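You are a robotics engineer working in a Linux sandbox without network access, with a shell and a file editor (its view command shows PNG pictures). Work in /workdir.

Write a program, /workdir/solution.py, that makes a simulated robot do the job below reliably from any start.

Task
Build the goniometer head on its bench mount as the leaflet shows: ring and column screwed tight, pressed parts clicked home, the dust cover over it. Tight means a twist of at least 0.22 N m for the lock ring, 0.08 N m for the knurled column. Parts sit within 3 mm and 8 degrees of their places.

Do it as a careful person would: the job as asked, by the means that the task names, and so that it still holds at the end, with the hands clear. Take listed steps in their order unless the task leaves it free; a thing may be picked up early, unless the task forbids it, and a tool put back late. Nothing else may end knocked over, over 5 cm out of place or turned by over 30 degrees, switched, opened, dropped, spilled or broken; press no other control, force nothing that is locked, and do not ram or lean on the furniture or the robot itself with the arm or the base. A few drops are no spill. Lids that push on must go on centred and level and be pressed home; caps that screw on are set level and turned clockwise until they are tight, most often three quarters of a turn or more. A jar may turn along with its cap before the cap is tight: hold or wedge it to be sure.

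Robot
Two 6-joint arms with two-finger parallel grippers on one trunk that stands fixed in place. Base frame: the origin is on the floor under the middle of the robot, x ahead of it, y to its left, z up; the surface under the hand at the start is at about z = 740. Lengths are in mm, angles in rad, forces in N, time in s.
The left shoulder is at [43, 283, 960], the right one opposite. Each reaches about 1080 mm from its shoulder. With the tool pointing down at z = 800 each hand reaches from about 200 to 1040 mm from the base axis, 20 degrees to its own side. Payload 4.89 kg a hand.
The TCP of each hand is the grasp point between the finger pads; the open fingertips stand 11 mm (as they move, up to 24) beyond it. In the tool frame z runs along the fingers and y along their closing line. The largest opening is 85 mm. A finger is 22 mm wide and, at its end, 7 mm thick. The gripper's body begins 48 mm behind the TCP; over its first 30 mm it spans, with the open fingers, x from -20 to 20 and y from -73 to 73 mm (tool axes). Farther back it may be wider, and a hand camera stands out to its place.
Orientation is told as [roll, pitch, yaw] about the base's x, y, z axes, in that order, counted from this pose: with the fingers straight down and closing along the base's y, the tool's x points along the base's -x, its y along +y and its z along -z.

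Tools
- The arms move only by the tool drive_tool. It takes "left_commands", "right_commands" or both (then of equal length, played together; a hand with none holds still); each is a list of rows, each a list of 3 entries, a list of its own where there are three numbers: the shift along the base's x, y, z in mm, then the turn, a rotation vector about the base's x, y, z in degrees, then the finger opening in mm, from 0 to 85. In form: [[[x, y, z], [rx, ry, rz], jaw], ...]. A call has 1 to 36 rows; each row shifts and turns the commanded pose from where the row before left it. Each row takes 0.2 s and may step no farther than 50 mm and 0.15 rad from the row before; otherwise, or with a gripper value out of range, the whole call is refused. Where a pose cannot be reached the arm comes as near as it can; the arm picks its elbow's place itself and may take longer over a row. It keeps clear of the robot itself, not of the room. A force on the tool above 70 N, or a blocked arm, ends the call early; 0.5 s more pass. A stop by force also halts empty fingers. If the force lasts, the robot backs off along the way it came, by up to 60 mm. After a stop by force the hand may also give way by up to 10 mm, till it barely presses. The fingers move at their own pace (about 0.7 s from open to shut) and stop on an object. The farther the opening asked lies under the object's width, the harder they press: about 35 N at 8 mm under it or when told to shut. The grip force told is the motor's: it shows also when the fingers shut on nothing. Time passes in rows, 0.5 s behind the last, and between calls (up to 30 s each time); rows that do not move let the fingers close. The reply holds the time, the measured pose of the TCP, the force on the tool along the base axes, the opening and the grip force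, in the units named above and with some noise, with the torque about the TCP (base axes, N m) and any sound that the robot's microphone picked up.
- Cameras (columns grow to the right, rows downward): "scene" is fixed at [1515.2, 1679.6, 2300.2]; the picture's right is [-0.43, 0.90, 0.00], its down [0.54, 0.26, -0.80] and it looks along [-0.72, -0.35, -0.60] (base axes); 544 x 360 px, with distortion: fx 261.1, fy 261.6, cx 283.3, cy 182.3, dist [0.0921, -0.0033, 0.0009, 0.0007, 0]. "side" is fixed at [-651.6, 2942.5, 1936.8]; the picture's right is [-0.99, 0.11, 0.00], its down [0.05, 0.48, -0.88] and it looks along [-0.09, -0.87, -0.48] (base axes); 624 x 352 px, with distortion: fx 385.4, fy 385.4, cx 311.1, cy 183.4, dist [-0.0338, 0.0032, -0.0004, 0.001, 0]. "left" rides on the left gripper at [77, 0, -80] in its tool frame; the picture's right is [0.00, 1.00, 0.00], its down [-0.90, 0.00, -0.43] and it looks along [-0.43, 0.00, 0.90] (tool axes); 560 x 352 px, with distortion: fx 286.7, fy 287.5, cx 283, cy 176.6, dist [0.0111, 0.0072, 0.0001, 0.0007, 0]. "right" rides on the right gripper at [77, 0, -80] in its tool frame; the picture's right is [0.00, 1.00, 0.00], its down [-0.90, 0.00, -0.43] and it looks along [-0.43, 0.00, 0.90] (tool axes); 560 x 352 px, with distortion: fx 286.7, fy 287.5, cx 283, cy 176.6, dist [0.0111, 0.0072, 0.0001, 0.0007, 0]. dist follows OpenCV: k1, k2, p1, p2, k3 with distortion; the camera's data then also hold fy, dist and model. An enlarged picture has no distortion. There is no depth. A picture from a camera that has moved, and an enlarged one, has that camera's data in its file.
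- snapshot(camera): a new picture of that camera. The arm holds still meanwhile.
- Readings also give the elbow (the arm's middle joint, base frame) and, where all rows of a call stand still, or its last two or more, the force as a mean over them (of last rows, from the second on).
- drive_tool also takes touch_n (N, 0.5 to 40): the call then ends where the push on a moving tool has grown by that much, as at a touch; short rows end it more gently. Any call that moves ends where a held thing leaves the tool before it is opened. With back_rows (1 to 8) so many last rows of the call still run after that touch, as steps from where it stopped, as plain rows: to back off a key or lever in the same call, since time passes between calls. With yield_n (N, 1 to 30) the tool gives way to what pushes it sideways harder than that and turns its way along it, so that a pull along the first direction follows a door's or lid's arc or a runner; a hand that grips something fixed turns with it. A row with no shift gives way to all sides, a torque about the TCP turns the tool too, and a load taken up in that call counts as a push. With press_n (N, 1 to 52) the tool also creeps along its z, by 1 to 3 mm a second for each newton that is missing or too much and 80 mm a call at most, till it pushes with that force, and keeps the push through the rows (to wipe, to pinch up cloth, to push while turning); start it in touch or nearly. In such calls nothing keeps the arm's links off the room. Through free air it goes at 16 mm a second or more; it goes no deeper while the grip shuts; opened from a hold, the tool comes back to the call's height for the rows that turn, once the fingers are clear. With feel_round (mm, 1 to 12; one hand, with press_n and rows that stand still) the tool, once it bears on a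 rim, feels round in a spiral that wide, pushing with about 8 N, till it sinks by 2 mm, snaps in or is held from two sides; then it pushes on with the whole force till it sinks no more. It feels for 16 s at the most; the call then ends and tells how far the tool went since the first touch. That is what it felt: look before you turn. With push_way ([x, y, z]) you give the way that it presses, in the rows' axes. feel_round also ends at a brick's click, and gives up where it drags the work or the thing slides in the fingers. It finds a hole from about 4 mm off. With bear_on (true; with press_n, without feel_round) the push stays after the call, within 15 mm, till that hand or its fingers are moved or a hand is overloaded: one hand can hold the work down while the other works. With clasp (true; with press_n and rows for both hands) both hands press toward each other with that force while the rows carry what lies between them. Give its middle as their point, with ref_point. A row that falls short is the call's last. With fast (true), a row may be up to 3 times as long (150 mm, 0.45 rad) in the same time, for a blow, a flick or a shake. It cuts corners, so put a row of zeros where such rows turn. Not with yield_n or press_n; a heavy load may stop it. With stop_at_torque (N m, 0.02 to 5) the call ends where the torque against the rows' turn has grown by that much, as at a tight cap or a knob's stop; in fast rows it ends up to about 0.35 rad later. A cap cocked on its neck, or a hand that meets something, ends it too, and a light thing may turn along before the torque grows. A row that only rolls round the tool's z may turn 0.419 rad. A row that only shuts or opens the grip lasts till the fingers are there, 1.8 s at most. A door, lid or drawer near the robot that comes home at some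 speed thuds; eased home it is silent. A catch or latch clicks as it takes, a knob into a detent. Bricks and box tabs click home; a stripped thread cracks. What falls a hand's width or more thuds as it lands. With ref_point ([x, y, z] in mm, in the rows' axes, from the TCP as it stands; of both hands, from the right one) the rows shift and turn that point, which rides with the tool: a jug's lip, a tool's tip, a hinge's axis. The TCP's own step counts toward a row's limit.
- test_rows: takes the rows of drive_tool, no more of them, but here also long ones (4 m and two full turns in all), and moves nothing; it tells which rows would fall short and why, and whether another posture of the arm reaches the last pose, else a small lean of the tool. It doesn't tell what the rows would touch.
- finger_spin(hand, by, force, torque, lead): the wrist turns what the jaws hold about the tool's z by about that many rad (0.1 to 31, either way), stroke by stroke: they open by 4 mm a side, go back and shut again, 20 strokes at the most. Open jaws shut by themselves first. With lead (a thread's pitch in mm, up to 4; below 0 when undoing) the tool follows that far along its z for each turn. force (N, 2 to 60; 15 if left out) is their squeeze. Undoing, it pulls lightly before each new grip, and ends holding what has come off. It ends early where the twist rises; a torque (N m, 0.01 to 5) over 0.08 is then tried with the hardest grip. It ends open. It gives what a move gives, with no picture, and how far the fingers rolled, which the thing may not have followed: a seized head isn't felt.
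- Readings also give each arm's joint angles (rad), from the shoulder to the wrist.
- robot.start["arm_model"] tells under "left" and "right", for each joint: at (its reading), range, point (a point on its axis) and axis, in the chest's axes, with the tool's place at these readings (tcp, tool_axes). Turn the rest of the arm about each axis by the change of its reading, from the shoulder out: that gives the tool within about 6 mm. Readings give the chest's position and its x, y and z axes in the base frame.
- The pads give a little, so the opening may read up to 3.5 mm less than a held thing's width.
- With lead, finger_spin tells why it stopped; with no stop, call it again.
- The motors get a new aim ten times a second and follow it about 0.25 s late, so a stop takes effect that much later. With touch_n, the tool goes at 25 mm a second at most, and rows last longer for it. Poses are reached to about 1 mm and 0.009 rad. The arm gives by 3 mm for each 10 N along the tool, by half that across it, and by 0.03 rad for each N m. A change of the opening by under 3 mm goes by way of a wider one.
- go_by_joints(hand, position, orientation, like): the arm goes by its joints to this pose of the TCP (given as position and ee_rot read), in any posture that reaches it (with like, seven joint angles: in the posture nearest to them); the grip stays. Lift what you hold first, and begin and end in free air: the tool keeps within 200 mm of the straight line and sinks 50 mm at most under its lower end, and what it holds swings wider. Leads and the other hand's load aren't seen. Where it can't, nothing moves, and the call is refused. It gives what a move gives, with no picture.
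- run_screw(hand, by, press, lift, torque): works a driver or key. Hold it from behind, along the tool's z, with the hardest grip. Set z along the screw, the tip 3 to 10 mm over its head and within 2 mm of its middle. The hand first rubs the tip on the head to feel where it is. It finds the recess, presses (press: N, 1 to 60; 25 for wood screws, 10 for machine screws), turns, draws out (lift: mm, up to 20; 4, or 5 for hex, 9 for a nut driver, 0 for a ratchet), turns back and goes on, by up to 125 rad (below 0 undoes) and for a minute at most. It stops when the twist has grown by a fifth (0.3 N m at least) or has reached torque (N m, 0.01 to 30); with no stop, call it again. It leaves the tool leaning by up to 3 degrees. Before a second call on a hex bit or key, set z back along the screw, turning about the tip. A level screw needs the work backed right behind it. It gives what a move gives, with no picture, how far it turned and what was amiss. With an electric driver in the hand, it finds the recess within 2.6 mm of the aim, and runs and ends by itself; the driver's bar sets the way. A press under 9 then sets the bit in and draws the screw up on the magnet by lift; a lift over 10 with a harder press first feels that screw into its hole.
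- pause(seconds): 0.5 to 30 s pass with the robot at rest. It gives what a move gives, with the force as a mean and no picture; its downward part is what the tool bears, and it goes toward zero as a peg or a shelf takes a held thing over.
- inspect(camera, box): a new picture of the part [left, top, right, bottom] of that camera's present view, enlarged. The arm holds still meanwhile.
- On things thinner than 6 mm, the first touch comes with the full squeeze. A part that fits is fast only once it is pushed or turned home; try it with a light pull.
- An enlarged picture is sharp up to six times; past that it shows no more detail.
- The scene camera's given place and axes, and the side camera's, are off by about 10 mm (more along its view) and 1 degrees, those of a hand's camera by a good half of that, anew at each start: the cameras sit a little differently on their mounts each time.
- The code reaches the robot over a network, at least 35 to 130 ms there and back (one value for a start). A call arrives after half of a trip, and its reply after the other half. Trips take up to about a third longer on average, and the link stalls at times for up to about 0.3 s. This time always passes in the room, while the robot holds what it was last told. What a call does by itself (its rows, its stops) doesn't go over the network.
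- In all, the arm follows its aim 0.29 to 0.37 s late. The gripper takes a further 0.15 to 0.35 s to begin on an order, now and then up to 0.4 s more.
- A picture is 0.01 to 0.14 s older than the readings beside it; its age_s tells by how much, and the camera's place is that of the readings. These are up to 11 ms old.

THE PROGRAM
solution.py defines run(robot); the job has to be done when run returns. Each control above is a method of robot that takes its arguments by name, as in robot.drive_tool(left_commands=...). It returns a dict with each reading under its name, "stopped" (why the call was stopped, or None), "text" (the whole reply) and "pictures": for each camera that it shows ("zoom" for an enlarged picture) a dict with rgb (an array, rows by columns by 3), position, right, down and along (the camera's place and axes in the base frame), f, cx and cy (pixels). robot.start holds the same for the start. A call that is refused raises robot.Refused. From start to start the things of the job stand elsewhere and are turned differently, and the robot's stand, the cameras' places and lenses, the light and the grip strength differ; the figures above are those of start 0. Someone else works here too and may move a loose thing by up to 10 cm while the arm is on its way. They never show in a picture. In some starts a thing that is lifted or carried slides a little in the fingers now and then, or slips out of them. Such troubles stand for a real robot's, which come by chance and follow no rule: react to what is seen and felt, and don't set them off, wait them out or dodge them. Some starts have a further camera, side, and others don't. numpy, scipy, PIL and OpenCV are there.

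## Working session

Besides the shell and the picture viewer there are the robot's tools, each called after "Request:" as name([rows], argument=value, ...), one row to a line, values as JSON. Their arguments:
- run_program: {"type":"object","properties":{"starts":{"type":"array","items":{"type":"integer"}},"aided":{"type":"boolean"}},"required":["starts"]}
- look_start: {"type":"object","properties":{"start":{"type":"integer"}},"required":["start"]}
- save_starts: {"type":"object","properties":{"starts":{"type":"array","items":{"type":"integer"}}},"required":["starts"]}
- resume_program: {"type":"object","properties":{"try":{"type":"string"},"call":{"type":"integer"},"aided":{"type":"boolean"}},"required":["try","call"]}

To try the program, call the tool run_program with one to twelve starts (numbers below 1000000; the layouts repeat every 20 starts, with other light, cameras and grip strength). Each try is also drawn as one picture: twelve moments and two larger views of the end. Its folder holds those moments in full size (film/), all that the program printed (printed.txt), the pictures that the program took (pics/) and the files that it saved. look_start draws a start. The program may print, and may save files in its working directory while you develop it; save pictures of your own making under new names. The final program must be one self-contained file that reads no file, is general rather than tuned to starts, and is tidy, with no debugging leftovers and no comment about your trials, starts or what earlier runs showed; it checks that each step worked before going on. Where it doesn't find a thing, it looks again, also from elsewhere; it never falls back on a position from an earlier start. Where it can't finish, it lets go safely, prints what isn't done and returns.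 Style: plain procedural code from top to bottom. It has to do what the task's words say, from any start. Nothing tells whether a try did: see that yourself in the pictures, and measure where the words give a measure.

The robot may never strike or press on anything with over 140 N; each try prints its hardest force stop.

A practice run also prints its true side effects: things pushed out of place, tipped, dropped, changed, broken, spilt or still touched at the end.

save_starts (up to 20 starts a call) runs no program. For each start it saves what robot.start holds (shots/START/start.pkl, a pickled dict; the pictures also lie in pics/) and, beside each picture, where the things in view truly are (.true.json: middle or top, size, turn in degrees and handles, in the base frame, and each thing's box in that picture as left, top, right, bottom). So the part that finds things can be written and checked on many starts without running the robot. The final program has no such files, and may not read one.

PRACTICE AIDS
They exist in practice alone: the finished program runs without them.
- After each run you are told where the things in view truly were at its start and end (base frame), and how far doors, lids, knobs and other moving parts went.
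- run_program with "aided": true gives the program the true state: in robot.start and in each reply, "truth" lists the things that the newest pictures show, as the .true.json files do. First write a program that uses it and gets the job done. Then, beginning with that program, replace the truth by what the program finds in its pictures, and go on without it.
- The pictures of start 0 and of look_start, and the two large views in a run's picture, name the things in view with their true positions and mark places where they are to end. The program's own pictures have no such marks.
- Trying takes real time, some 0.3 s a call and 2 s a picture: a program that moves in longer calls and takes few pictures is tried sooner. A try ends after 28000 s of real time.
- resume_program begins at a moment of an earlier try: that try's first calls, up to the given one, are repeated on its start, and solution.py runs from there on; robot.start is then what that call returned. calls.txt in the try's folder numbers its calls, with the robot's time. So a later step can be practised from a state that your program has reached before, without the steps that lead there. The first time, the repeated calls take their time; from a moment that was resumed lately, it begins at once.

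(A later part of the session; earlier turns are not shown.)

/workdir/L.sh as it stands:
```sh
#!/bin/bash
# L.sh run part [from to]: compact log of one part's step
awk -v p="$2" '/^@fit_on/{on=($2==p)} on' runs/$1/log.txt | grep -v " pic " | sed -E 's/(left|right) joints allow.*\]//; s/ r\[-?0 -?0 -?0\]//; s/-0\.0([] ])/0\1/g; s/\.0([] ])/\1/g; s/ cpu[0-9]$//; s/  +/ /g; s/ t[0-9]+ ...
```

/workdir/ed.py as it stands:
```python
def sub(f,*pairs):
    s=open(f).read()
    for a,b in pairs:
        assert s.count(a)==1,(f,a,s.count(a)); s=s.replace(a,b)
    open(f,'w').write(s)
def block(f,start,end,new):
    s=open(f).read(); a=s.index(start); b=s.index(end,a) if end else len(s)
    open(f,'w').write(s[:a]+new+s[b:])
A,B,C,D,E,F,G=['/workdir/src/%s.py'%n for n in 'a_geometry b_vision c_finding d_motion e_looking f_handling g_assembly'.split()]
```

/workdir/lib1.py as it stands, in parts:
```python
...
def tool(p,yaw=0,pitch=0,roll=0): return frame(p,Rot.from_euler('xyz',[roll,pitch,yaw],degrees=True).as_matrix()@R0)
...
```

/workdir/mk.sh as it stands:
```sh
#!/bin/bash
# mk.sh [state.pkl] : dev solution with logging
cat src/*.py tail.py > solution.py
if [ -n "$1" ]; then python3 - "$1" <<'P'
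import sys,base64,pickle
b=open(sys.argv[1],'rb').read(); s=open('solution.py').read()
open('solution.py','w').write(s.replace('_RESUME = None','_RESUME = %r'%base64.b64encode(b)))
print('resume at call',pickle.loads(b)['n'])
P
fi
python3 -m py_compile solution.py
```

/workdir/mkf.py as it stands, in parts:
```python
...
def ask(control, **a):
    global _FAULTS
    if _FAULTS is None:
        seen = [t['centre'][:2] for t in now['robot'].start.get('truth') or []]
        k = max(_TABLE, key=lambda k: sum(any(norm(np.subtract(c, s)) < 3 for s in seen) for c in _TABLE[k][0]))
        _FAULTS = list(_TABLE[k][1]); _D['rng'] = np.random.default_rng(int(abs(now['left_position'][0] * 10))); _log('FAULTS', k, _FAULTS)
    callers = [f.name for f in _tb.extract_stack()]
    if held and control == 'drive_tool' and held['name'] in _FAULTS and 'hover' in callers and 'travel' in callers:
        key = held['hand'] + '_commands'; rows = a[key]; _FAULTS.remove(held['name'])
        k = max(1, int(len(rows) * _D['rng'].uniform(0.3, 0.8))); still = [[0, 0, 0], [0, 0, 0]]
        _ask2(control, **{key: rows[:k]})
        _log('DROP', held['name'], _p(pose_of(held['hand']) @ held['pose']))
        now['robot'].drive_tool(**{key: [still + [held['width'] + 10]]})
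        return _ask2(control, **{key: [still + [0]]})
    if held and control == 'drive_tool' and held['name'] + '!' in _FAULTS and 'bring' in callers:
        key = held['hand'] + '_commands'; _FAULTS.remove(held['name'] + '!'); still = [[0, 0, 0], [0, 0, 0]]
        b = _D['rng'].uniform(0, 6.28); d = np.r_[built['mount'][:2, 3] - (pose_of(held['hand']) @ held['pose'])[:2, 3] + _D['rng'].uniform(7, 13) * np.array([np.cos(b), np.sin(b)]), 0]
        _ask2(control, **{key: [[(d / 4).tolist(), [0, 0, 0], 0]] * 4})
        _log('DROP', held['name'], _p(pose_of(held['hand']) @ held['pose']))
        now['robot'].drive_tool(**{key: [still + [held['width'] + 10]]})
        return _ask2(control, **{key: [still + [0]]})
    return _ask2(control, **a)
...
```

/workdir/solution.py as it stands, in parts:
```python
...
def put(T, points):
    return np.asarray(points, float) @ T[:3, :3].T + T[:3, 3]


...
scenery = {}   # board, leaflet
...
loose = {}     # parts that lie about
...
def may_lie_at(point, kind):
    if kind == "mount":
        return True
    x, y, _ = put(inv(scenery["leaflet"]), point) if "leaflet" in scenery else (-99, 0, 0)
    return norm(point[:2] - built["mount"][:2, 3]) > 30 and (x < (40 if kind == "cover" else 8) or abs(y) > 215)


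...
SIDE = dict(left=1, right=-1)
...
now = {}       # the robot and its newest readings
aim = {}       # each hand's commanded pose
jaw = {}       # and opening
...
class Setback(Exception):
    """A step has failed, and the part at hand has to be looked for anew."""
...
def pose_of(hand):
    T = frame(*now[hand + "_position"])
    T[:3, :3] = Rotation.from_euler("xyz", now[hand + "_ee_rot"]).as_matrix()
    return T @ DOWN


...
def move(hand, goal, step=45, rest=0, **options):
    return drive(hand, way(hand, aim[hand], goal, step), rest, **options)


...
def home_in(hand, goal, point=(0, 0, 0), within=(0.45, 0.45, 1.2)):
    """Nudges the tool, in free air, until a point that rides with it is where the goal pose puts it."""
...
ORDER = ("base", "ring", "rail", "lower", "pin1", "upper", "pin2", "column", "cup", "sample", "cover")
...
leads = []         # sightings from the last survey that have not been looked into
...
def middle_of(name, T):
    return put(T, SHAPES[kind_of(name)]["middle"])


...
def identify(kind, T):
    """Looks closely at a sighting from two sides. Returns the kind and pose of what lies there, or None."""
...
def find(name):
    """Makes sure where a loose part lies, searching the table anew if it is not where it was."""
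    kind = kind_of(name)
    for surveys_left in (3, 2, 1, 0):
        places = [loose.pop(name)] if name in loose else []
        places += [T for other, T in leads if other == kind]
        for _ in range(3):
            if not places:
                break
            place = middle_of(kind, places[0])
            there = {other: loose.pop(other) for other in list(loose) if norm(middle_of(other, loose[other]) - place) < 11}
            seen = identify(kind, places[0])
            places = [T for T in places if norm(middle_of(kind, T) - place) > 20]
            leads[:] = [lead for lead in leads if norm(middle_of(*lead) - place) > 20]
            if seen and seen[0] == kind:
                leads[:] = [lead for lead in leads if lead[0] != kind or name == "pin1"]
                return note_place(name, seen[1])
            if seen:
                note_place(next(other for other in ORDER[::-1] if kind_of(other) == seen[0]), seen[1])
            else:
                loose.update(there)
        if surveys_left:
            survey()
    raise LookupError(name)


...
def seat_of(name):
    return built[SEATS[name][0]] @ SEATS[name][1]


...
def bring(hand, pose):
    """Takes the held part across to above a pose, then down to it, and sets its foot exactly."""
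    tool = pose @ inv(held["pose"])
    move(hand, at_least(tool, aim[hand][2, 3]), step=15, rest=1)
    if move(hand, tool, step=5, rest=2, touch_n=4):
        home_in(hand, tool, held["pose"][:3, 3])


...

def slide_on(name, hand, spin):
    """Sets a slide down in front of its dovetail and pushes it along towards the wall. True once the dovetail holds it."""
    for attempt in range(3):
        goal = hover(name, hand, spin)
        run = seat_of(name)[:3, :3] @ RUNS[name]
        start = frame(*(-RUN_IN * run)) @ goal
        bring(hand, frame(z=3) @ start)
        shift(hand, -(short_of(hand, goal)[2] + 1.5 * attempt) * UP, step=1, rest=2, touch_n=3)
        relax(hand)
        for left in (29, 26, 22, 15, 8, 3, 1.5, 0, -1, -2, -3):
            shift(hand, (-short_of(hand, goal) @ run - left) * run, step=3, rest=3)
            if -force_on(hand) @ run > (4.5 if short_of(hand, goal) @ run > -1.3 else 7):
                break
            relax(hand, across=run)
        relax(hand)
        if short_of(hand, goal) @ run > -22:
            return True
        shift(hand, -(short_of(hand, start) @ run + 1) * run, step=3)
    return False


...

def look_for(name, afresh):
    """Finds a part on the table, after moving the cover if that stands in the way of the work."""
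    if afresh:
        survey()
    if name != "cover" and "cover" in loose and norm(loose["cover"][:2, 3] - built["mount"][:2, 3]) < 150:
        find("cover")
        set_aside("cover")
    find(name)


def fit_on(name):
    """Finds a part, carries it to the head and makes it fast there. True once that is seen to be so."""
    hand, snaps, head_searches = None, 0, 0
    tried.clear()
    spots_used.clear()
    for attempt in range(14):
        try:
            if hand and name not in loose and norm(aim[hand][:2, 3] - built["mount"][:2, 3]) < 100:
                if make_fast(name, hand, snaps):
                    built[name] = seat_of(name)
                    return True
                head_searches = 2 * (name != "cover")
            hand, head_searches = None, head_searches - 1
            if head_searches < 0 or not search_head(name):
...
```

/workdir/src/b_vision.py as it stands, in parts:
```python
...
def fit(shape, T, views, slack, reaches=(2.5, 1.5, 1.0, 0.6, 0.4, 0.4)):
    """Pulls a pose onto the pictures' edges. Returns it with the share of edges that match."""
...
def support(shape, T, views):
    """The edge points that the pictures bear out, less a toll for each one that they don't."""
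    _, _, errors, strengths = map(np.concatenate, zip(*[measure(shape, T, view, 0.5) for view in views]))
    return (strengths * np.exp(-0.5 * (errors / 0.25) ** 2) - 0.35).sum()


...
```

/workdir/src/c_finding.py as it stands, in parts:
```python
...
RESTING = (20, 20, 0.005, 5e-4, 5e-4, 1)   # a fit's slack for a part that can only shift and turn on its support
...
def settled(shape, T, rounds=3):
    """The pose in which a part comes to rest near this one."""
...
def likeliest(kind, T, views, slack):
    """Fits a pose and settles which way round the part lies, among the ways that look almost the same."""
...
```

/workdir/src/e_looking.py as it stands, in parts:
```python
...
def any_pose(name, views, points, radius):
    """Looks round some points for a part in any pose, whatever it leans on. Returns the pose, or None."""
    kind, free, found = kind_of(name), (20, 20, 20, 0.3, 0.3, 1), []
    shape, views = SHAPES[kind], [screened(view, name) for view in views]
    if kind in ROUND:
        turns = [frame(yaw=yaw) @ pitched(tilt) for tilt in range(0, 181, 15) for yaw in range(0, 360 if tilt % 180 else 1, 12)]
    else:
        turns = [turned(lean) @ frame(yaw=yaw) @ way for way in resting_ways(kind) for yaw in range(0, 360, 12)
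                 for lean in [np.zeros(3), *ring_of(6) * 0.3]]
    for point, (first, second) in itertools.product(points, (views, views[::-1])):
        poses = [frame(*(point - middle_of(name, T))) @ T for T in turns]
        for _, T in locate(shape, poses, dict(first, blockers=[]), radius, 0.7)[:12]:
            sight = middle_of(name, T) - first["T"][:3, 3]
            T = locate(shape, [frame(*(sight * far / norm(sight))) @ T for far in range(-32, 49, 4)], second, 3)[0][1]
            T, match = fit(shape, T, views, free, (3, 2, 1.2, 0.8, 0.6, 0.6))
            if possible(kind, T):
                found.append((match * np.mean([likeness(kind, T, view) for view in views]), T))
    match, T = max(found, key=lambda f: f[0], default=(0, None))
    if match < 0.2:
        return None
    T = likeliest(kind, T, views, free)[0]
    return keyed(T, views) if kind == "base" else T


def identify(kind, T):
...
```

View /workdir/v.png

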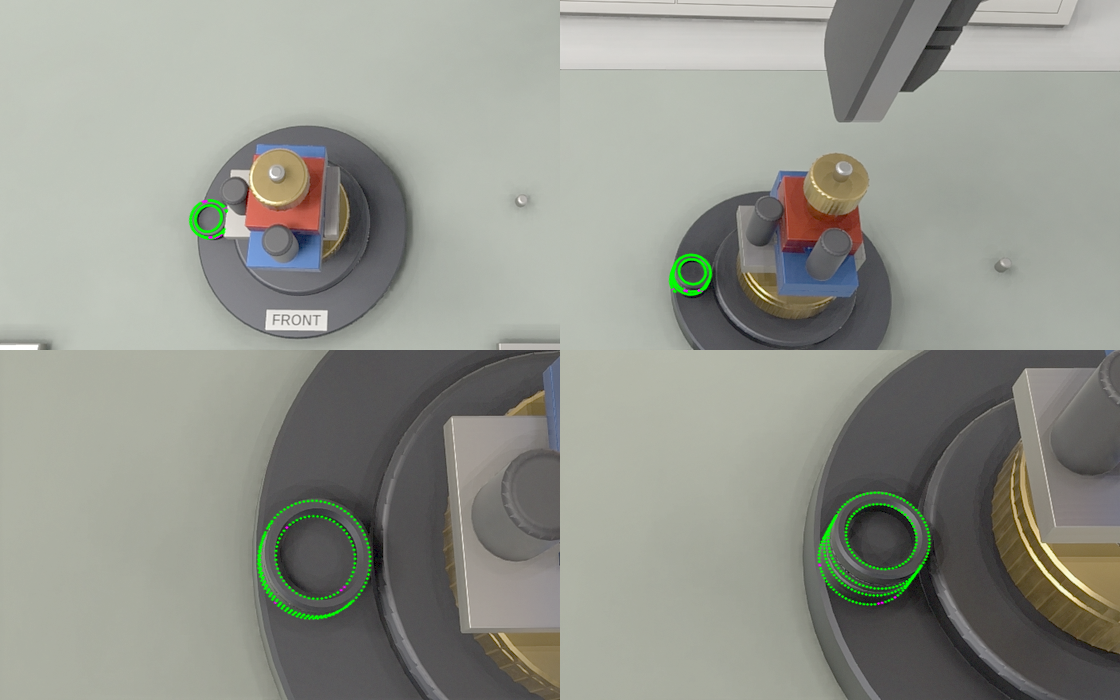

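```bash
cd /workdir; cat > /tmp/e.py <<'E'
exec(open('/workdir/ed.py').read())
sub(E,('''    T = likeliest(kind, T, views, free)[0]
    return keyed''','''    T = likeliest(kind, T, views, free)[0]
    resting = fit(shape, settled(shape, T), views, RESTING)[0]
    T = resting if support(shape, resting, views) > 0.8 * abs(support(shape, T, views)) else T
    return keyed'''))
E
python3 /tmp/e.py; sed -n 94,102p runs/024_start310/calls.txt | cut -c1-140; cat exp_t.py | head -30
```

```text
94 188.7 s drive_tool
95 190.2 s drive_tool
96 192.0 s drive_tool
97 193.3 s drive_tool
98 195.1 s drive_tool
99 196.2 s drive_tool
100 198.4 s drive_tool
101 198.5 s inspect
102 200.9 s drive_tool
import numpy as np
JAW,PUSH=%s,%s
def run(robot):
    hand='left'
    def yaws():
        t=robot.inspect(camera=hand,box=[100,100,460,325])['truth']
        return [next((x['yaw'] for x in t if x['name']==n),None) for n in ('lock ring','bench mount')]
    def go(dz,deg,n=1,**k): return robot.drive_tool(**{hand+'_commands':[[[0,0,dz],[0,0,-deg],JAW]]*n},**k)
    print('before',yaws()); r=go(0,0); print(r[hand+'_grip_force'],r[hand+'_opening'])
    for _ in range(3):
        r=go(-0.008,2.87,36,stop_at_torque=0.17)
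        if r['stopped']: break
    print('start',yaws(),r[hand+'_grip_force'])
    if PUSH: r=go(-PUSH,0)
    for k in range(3):
        out=[]
        for i in range(4):
            r=go(0,2.87); out.append('%%.2f/%%.0f'%%(r[hand+'_moment'][2],r[hand+'_contact_force'][2]))
        print(*out,yaws())
```

```bash
cd /workdir; cat > rs.sh <<'E'
#!/bin/bash
# rs.sh RUN part hand [last] : dev build that resumes just after a drop of that part (hand raised, empty)
./mk.sh runs/$1/state_$2.pkl
cat >> solution.py <<P
_once = dict(look_for=look_for, take=take, insert=insert, slide_on=slide_on)
def look_for(*a):
    globals()['look_for'] = _once['look_for']
    for h in SIDE: aim[h], jaw[h] = pose_of(h), round(min(now[h + '_opening'], 85))
def take(name, g):
    globals()['take'] = _once['take']; loose.pop(name, None); return '$3', seat_of(name)
def insert(*a):
    globals().update(insert=_once['insert'], slide_on=_once['slide_on']); raise Setback('dropped')
slide_on = insert
_fo2 = fit_on
def fit_on(name): return ORDER.index(name) <= ORDER.index('${4:-$2}') and _fo2(name)
P
python3 -m py_compile solution.py
E
chmod +x rs.sh; ./rs.sh 024_start310 ring left
```

```text
resume at call 77
```

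Request:
resume_program(try="024_start310", call=99, aided=true)

```text
start 310: the program ran to its end; ended at 375 s after 82 calls; force stops 0; side effects: none; picture: runs/025_start310/film.png
truly, at the start (base frame, mm): head base middle [780.0, 88.0, 763.0], turned -110.0 degrees; lower slide middle [683.0, 273.0, 757.0], turned -121.0 degrees; upper slide middle [670.0, -121.0, 758.0], turned 163.0 degrees; orange sample pin middle [620.0, -230.0, 771.0], turned -90.0 degrees; dust cover middle [536.0, -150.0, 825.0], turned 24.0 degrees; lock ring middle [520.0, 125.0, 748.0], turned -44.0 degrees; rail plate middle [544.0, 293.0, 747.0], turned -90.0 degrees; stop pin middle [760.0, 211.0, 763.0], turned -47.0 degrees; stop pin middle [679.0, -329.0, 755.0], turned -44.0 degrees; knurled column middle [579.0, -315.0, 755.0], turned 158.0 degrees; pin cup middle [725.0, -95.0, 755.0], turned -147.0 degrees; bench mount middle [670.0, 20.0, 767.0], turned -90.0 degrees; goniometer head board middle [690.0, 20.0, 752.0], turned -90.0 degrees
truly, at the end (base frame, mm): head base middle [670.0, 20.0, 795.0], turned -90.0 degrees; lower slide middle [684.0, 273.0, 757.0], turned -121.0 degrees; upper slide middle [670.0, -121.0, 758.0], turned 163.0 degrees; orange sample pin middle [620.0, -230.0, 771.0], turned -90.0 degrees; dust cover middle [536.0, -150.0, 825.0], turned 24.0 degrees; lock ring middle [670.0, 20.0, 782.0], turned 96.0 degrees; rail plate middle [544.0, 293.0, 747.0], turned -90.0 degrees; stop pin middle [760.0, 211.0, 763.0], turned -47.0 degrees; stop pin middle [679.0, -329.0, 755.0], turned -44.0 degrees; knurled column middle [579.0, -315.0, 755.0], turned 158.0 degrees; pin cup middle [725.0, -95.0, 755.0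], turned -147.0 degrees; bench mount middle [670.0, 20.0, 767.0], turned -90.0 degrees; goniometer head board middle [690.0, 20.0, 752.0], turned -90.0 degrees; goniometer head leaflet middle [950.0, -16.0, 873.0], turned -87.0 degrees
truly, parts that move: brown carton back top flap turns from 90 (shut) to 0 (open) degrees: 0 at the start, 0 to 0 on the way, 0 at the end
ring: dropped
Not done: rail, lower, pin1, upper, pin2, column, cup, sample, cover
```

```bash
cd /workdir; ./L.sh 025_start310 ring | grep -E "^ *[=!]|F\[-?[0-9]{2}" | cut -c1-170 | head -30
```

```text
 =back_off None
 =measure_head mount [669.9 20.5 748] y0 ERR[-0.1 0.5 0] dyaw0 tilt0/0 | base [669.9 20.5 780] y0 t0 ERR[-0.1 0.5 0] dyaw0 tilt0/0
 =where_on_head None
 =search_head [665.1 18.1 792.4] y-154.7 t50.7 ERR[0 -0.5 0.8] dyaw162.3 tilt51/51 cpu26
 =plan left w50+12 tip[1.8 -0.1 4.7] yaw-156/-1 lean35/14
 =pick True held [3.5 0.1 25.1] [-0.3 0 0.1] ERR[0.2 0 0.1] dyaw162.2 tilt51/51
 =has_slid False held [3.5 0.1 25.1] [-0.3 0 0.1] ERR[-0.4 -0.2 0.5] dyaw151.9 tilt0/0
 =measure_head mount [669.7 20.2 748] y0 ERR[-0.3 0.2 0] dyaw0 tilt0/0 | base [669.7 20.2 780] y0 t0 ERR[-0.3 0.2 0] dyaw0 tilt0/0
 =has_slid False held [3.5 0.1 25.1] [-0.3 0 0.1] ERR[-0.4 0.6 0.6] dyaw151.9 tilt0/0
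 =insert True
 =measure_head mount [669.7 20.4 748] y-0.1 ERR[-0.3 0.4 0] dyaw-0.1 tilt0/0 | base [669.7 20.4 780] y-0.1 t0 ERR[-0.3 -0.6 0] dyaw-0.1 tilt0/0
 =where_on_head [0 0.1 4.2] truth: ERR[-0.3 0.4 -3.5] dyaw151.9 tilt0/0
 =screw_tight True
 =measure_head mount [669.9 20.8 748] y-0.2 ERR[-0.1 0.8 0] dyaw-0.2 tilt0/0 | base [669.9 20.8 780] y-0.2 t0 ERR[-0.1 0.8 0] dyaw-0.2 tilt0/0
 =where_on_head [0 0.1 0.4] truth: ERR[-0.1 0.8 0.5] dyaw173.8 tilt0/0
=fit_on True cpu31
```

```bash
cd /workdir; cat > /tmp/e.py <<'E'
exec(open('/workdir/ed.py').read())
sub(G,('''        move(hand, tool, step=5, rest=2, touch_n=4)
        home_in(hand, tool, within''','''        if not move(hand, tool, step=5, rest=2, touch_n=4) and aim[hand][2, 3] > tool[2, 3] + 5:
            raise Setback("the fingers met something")
        home_in(hand, tool, within'''),
('for attempt in range(14):','for attempt in range(16):'))
sub('/workdir/mkf.py',('uniform(0.3, 0.8)','uniform(0.6, 0.97)'))
E
python3 /tmp/e.py; export OMP_NUM_THREADS=1 OPENBLAS_NUM_THREADS=1; ./mk.sh; python3 smoke.py 19 | tail -2; python3 mkf.py '2:base,pin1,cup,rail!' '3:ring,lower,pin2!,sample' '6:rail,upper,cup!' '7:base,pin2,column,lower!' '9:rail,pin1!,sample' '14:upper,cup,ring' '16:lower,pin2,column' '17:base!,upper,sample,cover' && python3 -m py_compile solution.py
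```

```text
The head is built and covered.
```

Request:
run_program(starts=[322,323,326,327,329,334,336,337], aided=true)

```text
start 322: the program ran to its end; ended at 1719 s after 895 calls; force stops 0; side effects: none; picture: runs/026_start322/film.png
truly, at the start (base frame, mm): head base middle [708.0, -108.0, 763.0], turned 56.0 degrees; lower slide middle [615.0, 127.0, 757.0], turned -90.0 degrees; upper slide middle [568.0, 62.0, 758.0], turned -40.0 degrees; dust cover middle [663.0, -249.0, 828.0], turned -105.0 degrees; lock ring middle [469.0, 36.0, 756.0], turned 0.0 degrees; rail plate middle [711.0, 18.0, 755.0], turned 159.0 degrees; stop pin middle [475.0, -88.0, 763.0], turned 144.0 degrees; knurled column middle [754.0, -370.0, 755.0], turned 166.0 degrees; pin cup middle [650.0, 77.0, 755.0], turned 1.0 degrees; bench mount middle [570.0, -30.0, 767.0], turned -90.0 degrees; goniometer head board middle [590.0, -30.0, 752.0], turned -90.0 degrees; goniometer head leaflet middle [857.0, -86.0, 873.0], turned -90.0 degrees
truly, at the end (base frame, mm): head base middle [570.0, -30.0, 795.0], turned -92.0 degrees; lower slide middle [566.0, -30.0, 821.0], turned -92.0 degrees; upper slide middle [570.0, -30.0, 833.0], turned 87.0 degrees; orange sample pin middle [570.0, -30.0, 880.0], turned -95.0 degrees; dust cover middle [571.0, -30.0, 840.0], turned -93.0 degrees; lock ring middle [570.0, -30.0, 782.0], turned -25.0 degrees; rail plate middle [570.0, -26.0, 811.0], turned -91.0 degrees; stop pin middle [549.0, -30.0, 832.0], turned 11.0 degrees; stop pin middle [570.0, -9.0, 820.0], turned 39.0 degrees; knurled column middle [570.0, -30.0, 850.0], turned 163.0 degrees; pin cup middle [570.0, -30.0, 866.0], turned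 68.0 degrees; bench mount middle [570.0, -30.0, 767.0], turned -91.0 degrees; goniometer head board middle [590.0, -30.0, 752.0], turned -90.0 degrees; goniometer head leaflet middle [857.0, -86.0, 873.0], turned -90.0 degrees; laundry basket middle [435.0, 725.0, 785.0], turned 0.0 degrees; teal t-shirt middle [329.0, 722.0, 764.0]
truly, parts that move: brown carton back wall turns from 90 (shut) to 0 (open) degrees: 178 at the start, 178 to 178 on the way, 178 at the end; brown carton back top flap turns from 90 (shut) to 0 (open) degrees: 0 at the start, 0 to 0 on the way, 0 at the end
base: it has left the fingers
base: it has left the fingers
rail: it has left the fingers
pin1: it has left the fingers
pin1: it has left the fingers
cup: it has left the fingers
cup: it has left the fingers
The head is built and covered.

start 323: the program ran to its end; ended at 1655 s after 839 calls; force stops 0; side effects: none; picture: runs/026_start323/film.png
truly, at the start (base frame, mm): head base middle [715.0, -120.0, 763.0], turned 93.0 degrees; lower slide middle [453.0, 126.0, 756.0], turned -45.0 degrees; upper slide middle [448.0, -17.0, 755.0], turned 167.0 degrees; orange sample pin middle [520.0, -230.0, 771.0], turned -90.0 degrees; dust cover middle [425.0, -225.0, 824.0], turned 98.0 degrees; lock ring middle [689.0, 136.0, 756.0], turned -90.0 degrees; rail plate middle [528.0, 195.0, 755.0], turned -9.0 degrees; stop pin middle [694.0, -54.0, 763.0], turned -128.0 degrees; stop pin middle [482.0, 58.0, 763.0], turned -15.0 degrees; knurled column middle [690.0, -320.0, 755.0], turned 88.0 degrees; pin cup middle [449.0, -136.0, 750.0], turned -122.0 degrees; goniometer head leaflet middle [851.0, 52.0, 873.0], turned -91.0 degrees; bench mount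 middle [570.0, 20.0, 767.0], turned -90.0 degrees; goniometer head board middle [590.0, 20.0, 752.0], turned -90.0 degrees
truly, at the end (base frame, mm): head base middle [571.0, 20.0, 795.0], turned -91.0 degrees; lower slide middle [567.0, 21.0, 821.0], turned -92.0 degrees; upper slide middle [570.0, 21.0, 833.0], turned -93.0 degrees; orange sample pin middle [570.0, 20.0, 880.0], turned 40.0 degrees; dust cover middle [570.0, 20.0, 840.0], turned 98.0 degrees; lock ring middle [571.0, 20.0, 782.0], turned -147.0 degrees; rail plate middle [571.0, 24.0, 811.0], turned -91.0 degrees; stop pin middle [549.0, 21.0, 832.0], turned 51.0 degrees; stop pin middle [571.0, 42.0, 820.0], turned -92.0 degrees; knurled column middle [570.0, 21.0, 850.0], turned 88.0 degrees; pin cup middle [570.0, 21.0, 866.0], turned -133.0 degrees; bench mount middle [571.0, 20.0, 767.0], turned -91.0 degrees; goniometer head board middle [590.0, 20.0, 752.0], turned -90.0 degrees; goniometer head leaflet middle [851.0, 52.0, 873.0], turned -91.0 degrees
ring: it has left the fingers
lower: it has left the fingers
pin2: it has left the fingers
pin2: it is not where it was
pin2: it is not where it was
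sample: it has left the fingers
The head is built and covered.

start 326: the program ran to its end; ended at 1624 s after 792 calls; force stops 0; side effects: none; picture: runs/026_start326/film.png
truly, at the start (base frame, mm): head base middle [769.0, 219.0, 763.0], turned -116.0 degrees; lower slide middle [565.0, 156.0, 757.0], turned 90.0 degrees; upper slide middle [495.0, 119.0, 755.0], turned 130.0 degrees; orange sample pin middle [570.0, -280.0, 771.0], turned -90.0 degrees; dust cover middle [732.0, -189.0, 828.0], turned 168.0 degrees; lock ring middle [610.0, 73.0, 756.0], turned 74.0 degrees; rail plate middle [498.0, 223.0, 753.0], turned -139.0 degrees; stop pin middle [495.0, -227.0, 746.0], turned 90.0 degrees; stop pin middle [790.0, -82.0, 746.0], turned 90.0 degrees; knurled column middle [525.0, 6.0, 763.0], turned -161.0 degrees; pin cup middle [670.0, -362.0, 747.0], turned -102.0 degrees; bench mount middle [620.0, -30.0, 767.0], turned -90.0 degrees; goniometer head board middle [640.0, -30.0, 752.0], turned -90.0 degrees; goniometer head leaflet middle [906.0, -57.0, 873.0], turned -92.0 degrees
truly, at the end (base frame, mm): head base middle [620.0, -31.0, 795.0], turned -93.0 degrees; lower slide middle [616.0, -30.0, 821.0], turned -92.0 degrees; upper slide middle [620.0, -30.0, 833.0], turned 87.0 degrees; orange sample pin middle [570.0, -280.0, 771.0], turned -90.0 degrees; dust cover middle [732.0, -189.0, 828.0], turned 168.0 degrees; lock ring middle [620.0, -31.0, 782.0], turned 60.0 degrees; rail plate middle [620.0, -27.0, 811.0], turned -91.0 degrees; stop pin middle [599.0, -29.0, 832.0], turned 28.0 degrees; stop pin middle [620.0, -9.0, 820.0], turned 83.0 degrees; knurled column middle [620.0, -30.0, 850.0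], turned -171.0 degrees; pin cup middle [177.0, 124.0, 53.0], turned 0.0 degrees; bench mount middle [620.0, -31.0, 767.0], turned -90.0 degrees; goniometer head board middle [640.0, -30.0, 752.0], turned -90.0 degrees
truly, parts that move: brown carton left wall turns from 90 (shut) to 0 (open) degrees: 2 at the start, 2 to 2 on the way, 2 at the end; brown carton left top flap turns from 90 (shut) to 0 (open) degrees: 0 at the start, 0 to 0 on the way, 0 at the end
rail: it has left the fingers
upper: it has left the fingers
pin2: it has slid in the fingers
cup: it has left the fingers
Stopped: LookupError('cup')
Not done: cup, sample, cover

start 327: the program ran to its end; ended at 1543 s after 777 calls; force stops 0; side effects: none; picture: runs/026_start327/film.png
truly, at the start (base frame, mm): head base middle [666.0, 22.0, 763.0], turned 30.0 degrees; lower slide middle [398.0, -136.0, 749.0], turned -66.0 degrees; upper slide middle [533.0, 179.0, 758.0], turned 68.0 degrees; dust cover middle [617.0, -258.0, 828.0], turned -122.0 degrees; lock ring middle [473.0, 261.0, 756.0], turned -49.0 degrees; rail plate middle [418.0, -7.0, 747.0], turned 106.0 degrees; stop pin middle [436.0, 88.0, 755.0], turned 57.0 degrees; stop pin middle [555.0, -367.0, 755.0], turned -97.0 degrees; knurled column middle [596.0, 143.0, 763.0], turned 98.0 degrees; pin cup middle [738.0, -26.0, 749.0], turned -88.0 degrees; bench mount middle [570.0, -30.0, 767.0], turned -90.0 degrees; goniometer head board middle [590.0, -30.0, 752.0], turned -90.0 degrees; goniometer head leaflet middle [859.0, -40.0, 873.0], turned -92.0 degrees
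truly, at the end (base frame, mm): head base middle [570.0, -30.0, 795.0], turned -89.0 degrees; lower slide middle [566.0, -30.0, 821.0], turned -92.0 degrees; upper slide middle [570.0, -30.0, 833.0], turned 87.0 degrees; orange sample pin middle [570.0, -30.0, 880.0], turned -107.0 degrees; dust cover middle [570.0, -30.0, 840.0], turned -123.0 degrees; lock ring middle [570.0, -30.0, 782.0], turned -70.0 degrees; rail plate middle [570.0, -26.0, 811.0], turned -90.0 degrees; stop pin middle [548.0, -29.0, 832.0], turned 175.0 degrees; stop pin middle [570.0, -8.0, 820.0], turned -170.0 degrees; knurled column middle [570.0, -30.0, 850.0], turned -82.0 degrees; pin cup middle [570.0, -30.0, 866.0], turned -124.0 degrees; bench mount middle [570.0, -30.0, 767.0], turned -90.0 degrees; goniometer head board middle [590.0, -30.0, 752.0], turned -90.0 degrees; goniometer head leaflet middle [859.0, -40.0, 873.0], turned -92.0 degrees; laundry basket middle [435.0, 725.0, 785.0], turned 0.0 degrees; teal t-shirt middle [328.0, 722.0, 764.0]
base: it has left the fingers
lower: it has left the fingers
pin2: it has left the fingers
column: it has left the fingers
The head is built and covered.

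start 329: the program ran to its end; ended at 1342 s after 674 calls; force stops 0; side effects: none; picture: runs/026_start329/film.png
truly, at the start (base frame, mm): head base middle [662.0, 151.0, 763.0], turned -112.0 degrees; lower slide middle [773.0, 147.0, 757.0], turned -140.0 degrees; upper slide middle [582.0, 327.0, 758.0], turned 125.0 degrees; orange sample pin middle [620.0, -230.0, 771.0], turned -90.0 degrees; dust cover middle [854.0, -281.0, 824.0], turned 57.0 degrees; lock ring middle [706.0, 288.0, 756.0], turned -33.0 degrees; rail plate middle [777.0, 255.0, 755.0], turned -71.0 degrees; stop pin middle [614.0, 115.0, 763.0], turned 52.0 degrees; stop pin middle [573.0, -308.0, 746.0], turned 180.0 degrees; knurled column middle [620.0, -284.0, 763.0], turned -28.0 degrees; pin cup middle [804.0, 5.0, 755.0], turned 131.0 degrees; bench mount middle [670.0, 20.0, 767.0], turned -90.0 degrees; goniometer head board middle [690.0, 20.0, 752.0], turned -90.0 degrees
truly, at the end (base frame, mm): head base middle [670.0, 20.0, 795.0], turned -89.0 degrees; lower slide middle [666.0, 20.0, 821.0], turned -92.0 degrees; upper slide middle [670.0, 20.0, 833.0], turned -93.0 degrees; orange sample pin middle [670.0, 19.0, 880.0], turned 124.0 degrees; dust cover middle [670.0, 19.0, 840.0], turned 56.0 degrees; lock ring middle [670.0, 20.0, 782.0], turned -137.0 degrees; rail plate middle [670.0, 24.0, 811.0], turned -91.0 degrees; stop pin middle [649.0, 21.0, 832.0], turned -125.0 degrees; stop pin middle [670.0, 41.0, 820.0], turned -124.0 degrees; knurled column middle [670.0, 20.0, 850.0], turned -20.0 degrees; pin cup middle [670.0, 20.0, 866.0], turned 130.0 degrees; bench mount middle [670.0, 20.0, 767.0], turned -90.0 degrees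; goniometer head board middle [690.0, 20.0, 752.0], turned -90.0 degrees; goniometer head leaflet middle [943.0, 34.0, 873.0], turned -90.0 degrees
base: it is not where it was
rail: it has left the fingers
pin1: it has left the fingers
sample: it has left the fingers
The head is built and covered.

start 334: the program ran to its end; ended at 1314 s after 679 calls; force stops 0; side effects: none; picture: runs/026_start334/film.png
truly, at the start (base frame, mm): head base middle [742.0, 12.0, 763.0], turned 6.0 degrees; lower slide middle [755.0, 236.0, 756.0], turned 113.0 degrees; upper slide middle [604.0, 14.0, 758.0], turned 95.0 degrees; orange sample pin middle [570.0, -330.0, 771.0], turned -90.0 degrees; dust cover middle [786.0, -343.0, 826.0], turned 179.0 degrees; lock ring middle [528.0, 102.0, 756.0], turned -1.0 degrees; rail plate middle [504.0, -260.0, 753.0], turned 97.0 degrees; stop pin middle [581.0, -232.0, 763.0], turned 126.0 degrees; stop pin middle [539.0, -109.0, 763.0], turned -117.0 degrees; knurled column middle [792.0, -217.0, 751.0], turned 95.0 degrees; pin cup middle [690.0, -283.0, 755.0], turned 65.0 degrees; bench mount middle [620.0, -80.0, 767.0], turned -90.0 degrees; goniometer head board middle [640.0, -80.0, 752.0], turned -90.0 degrees; goniometer head leaflet middle [900.0, -80.0, 873.0], turned -90.0 degrees
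truly, at the end (base frame, mm): head base middle [620.0, -81.0, 795.0], turned -90.0 degrees; lower slide middle [616.0, -81.0, 821.0], turned -91.0 degrees; upper slide middle [620.0, -81.0, 833.0], turned 89.0 degrees; orange sample pin middle [620.0, -81.0, 880.0], turned -88.0 degrees; dust cover middle [620.0, -80.0, 840.0], turned 178.0 degrees; lock ring middle [620.0, -81.0, 782.0], turned -33.0 degrees; rail plate middle [620.0, -77.0, 811.0], turned -90.0 degrees; stop pin middle [620.0, -59.0, 820.0], turned 64.0 degrees; stop pin middle [599.0, -80.0, 832.0], turned -117.0 degrees; knurled column middle [620.0, -81.0, 850.0], turned 121.0 degrees; pin cup middle [620.0, -81.0, 866.0], turned 10.0 degrees; bench mount middle [620.0, -81.0, 767.0], turned -91.0 degrees; goniometer head board middle [640.0, -80.0, 752.0], turned -90.0 degrees; goniometer head leaflet middle [900.0, -80.0, 873.0], turned -90.0 degrees; teal t-shirt middle [379.0, 672.0, 764.0]; laundry basket middle [485.0, 675.0, 785.0], turned 0.0 degrees
truly, parts that move: brown carton back top flap turns from 90 (shut) to 0 (open) degrees: 0 at the start, 0 to 0 on the way, 0 at the end; brown carton front top flap turns from 90 (shut) to 0 (open) degrees: 0 at the start, 0 to 0 on the way, 0 at the end
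ring: it has left the fingers
upper: it has left the fingers
cup: it has left the fingers
The head is built and covered.

start 336: the program ran to its end; ended at 1621 s after 849 calls; force stops 0; side effects: none; picture: runs/026_start336/film.png
truly, at the start (base frame, mm): head base middle [594.0, 164.0, 763.0], turned -169.0 degrees; lower slide middle [749.0, 243.0, 757.0], turned 56.0 degrees; upper slide middle [391.0, 108.0, 750.0], turned 60.0 degrees; orange sample pin middle [570.0, -280.0, 771.0], turned -90.0 degrees; dust cover middle [579.0, -407.0, 820.0], turned -1.0 degrees; lock ring middle [673.0, 186.0, 756.0], turned 146.0 degrees; rail plate middle [733.0, -123.0, 755.0], turned -75.0 degrees; stop pin middle [486.0, -105.0, 746.0], turned -89.0 degrees; stop pin middle [495.0, -306.0, 746.0], turned 94.0 degrees; knurled column middle [479.0, 58.0, 755.0], turned -83.0 degrees; pin cup middle [518.0, 37.0, 755.0], turned 19.0 degrees; bench mount middle [620.0, -30.0, 767.0], turned -90.0 degrees; goniometer head board middle [640.0, -30.0, 752.0], turned -90.0 degrees
truly, at the end (base frame, mm): head base middle [620.0, -30.0, 795.0], turned -90.0 degrees; lower slide middle [616.0, -30.0, 821.0], turned -92.0 degrees; upper slide middle [620.0, -30.0, 833.0], turned -93.0 degrees; orange sample pin middle [620.0, -29.0, 880.0], turned -84.0 degrees; dust cover middle [620.0, -31.0, 840.0], turned -4.0 degrees; lock ring middle [620.0, -30.0, 782.0], turned 126.0 degrees; rail plate middle [620.0, -26.0, 811.0], turned -91.0 degrees; stop pin middle [599.0, -29.0, 832.0], turned -76.0 degrees; stop pin middle [620.0, -8.0, 820.0], turned -175.0 degrees; knurled column middle [620.0, -30.0, 850.0], turned -39.0 degrees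; pin cup middle [620.0, -30.0, 866.0], turned 162.0 degrees; bench mount middle [620.0, -30.0, 767.0], turned -91.0 degrees; goniometer head board middle [640.0, -30.0, 752.0], turned -90.0 degrees; goniometer head leaflet middle [890.0, -86.0, 873.0], turned -89.0 degrees; teal t-shirt middle [378.0, 722.0, 764.0]; laundry basket middle [485.0, 725.0, 785.0], turned 0.0 degrees
lower: it has left the fingers
lower: it has left the fingers
upper: it has left the fingers
upper: it has left the fingers
pin2: it has left the fingers
column: it has left the fingers
The head is built and covered.

start 337: the program ran to its end; ended at 2266 s after 1226 calls; force stops 0; side effects: none; picture: runs/026_start337/film.png
truly, at the start (base frame, mm): head base middle [543.0, -73.0, 759.0], turned -91.0 degrees; lower slide middle [588.0, 342.0, 755.0], turned 117.0 degrees; upper slide middle [600.0, 110.0, 758.0], turned 27.0 degrees; orange sample pin middle [605.0, -130.0, 767.0], turned -105.0 degrees; dust cover middle [789.0, -207.0, 828.0], turned -108.0 degrees; lock ring middle [789.0, 121.0, 756.0], turned 168.0 degrees; rail plate middle [767.0, -73.0, 755.0], turned 8.0 degrees; stop pin middle [523.0, 102.0, 755.0], turned -46.0 degrees; knurled column middle [707.0, -60.0, 763.0], turned 100.0 degrees; pin cup middle [679.0, -234.0, 755.0], turned -152.0 degrees; bench mount middle [670.0, 20.0, 767.0], turned -90.0 degrees; goniometer head board middle [690.0, 20.0, 752.0], turned -90.0 degrees; goniometer head leaflet middle [943.0, 101.0, 873.0], turned -88.0 degrees
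truly, at the end (base frame, mm): head base middle [670.0, 20.0, 795.0], turned -92.0 degrees; lower slide middle [666.0, 19.0, 821.0], turned -91.0 degrees; upper slide middle [670.0, 19.0, 833.0], turned -91.0 degrees; orange sample pin middle [670.0, 19.0, 880.0], turned -131.0 degrees; dust cover middle [757.0, -182.0, 787.0], turned 43.0 degrees; lock ring middle [670.0, 20.0, 782.0], turned 137.0 degrees; rail plate middle [670.0, 24.0, 811.0], turned -91.0 degrees; stop pin middle [670.0, 41.0, 820.0], turned -110.0 degrees; stop pin middle [648.0, 20.0, 832.0], turned 98.0 degrees; knurled column middle [670.0, 19.0, 850.0], turned 114.0 degrees; pin cup middle [670.0, 19.0, 866.0], turned -142.0 degrees; bench mount middle [670.0, 20.0, 767.0], turned -91.0 degrees
base: it has left the fingers
ring: it is not where it was
lower: it has left the fingers
upper: it has left the fingers
sample: it has left the fingers
cover: it has left the fingers
cover: there is no place to look from
cover: there is no place to look from
cover: there is no place to look from
cover: there is no place to look from
cover: there is no place to look from
cover: there is no place to look from
cover: there is no place to look from
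cover: there is no place to look from
cover: there is no place to look from
cover: there is no place to look from
cover: there is no place to look from
cover: there is no place to look from
cover: there is no place to look from
cover: there is no place to look from
cover: there is no place to look from
Not done: cover
```

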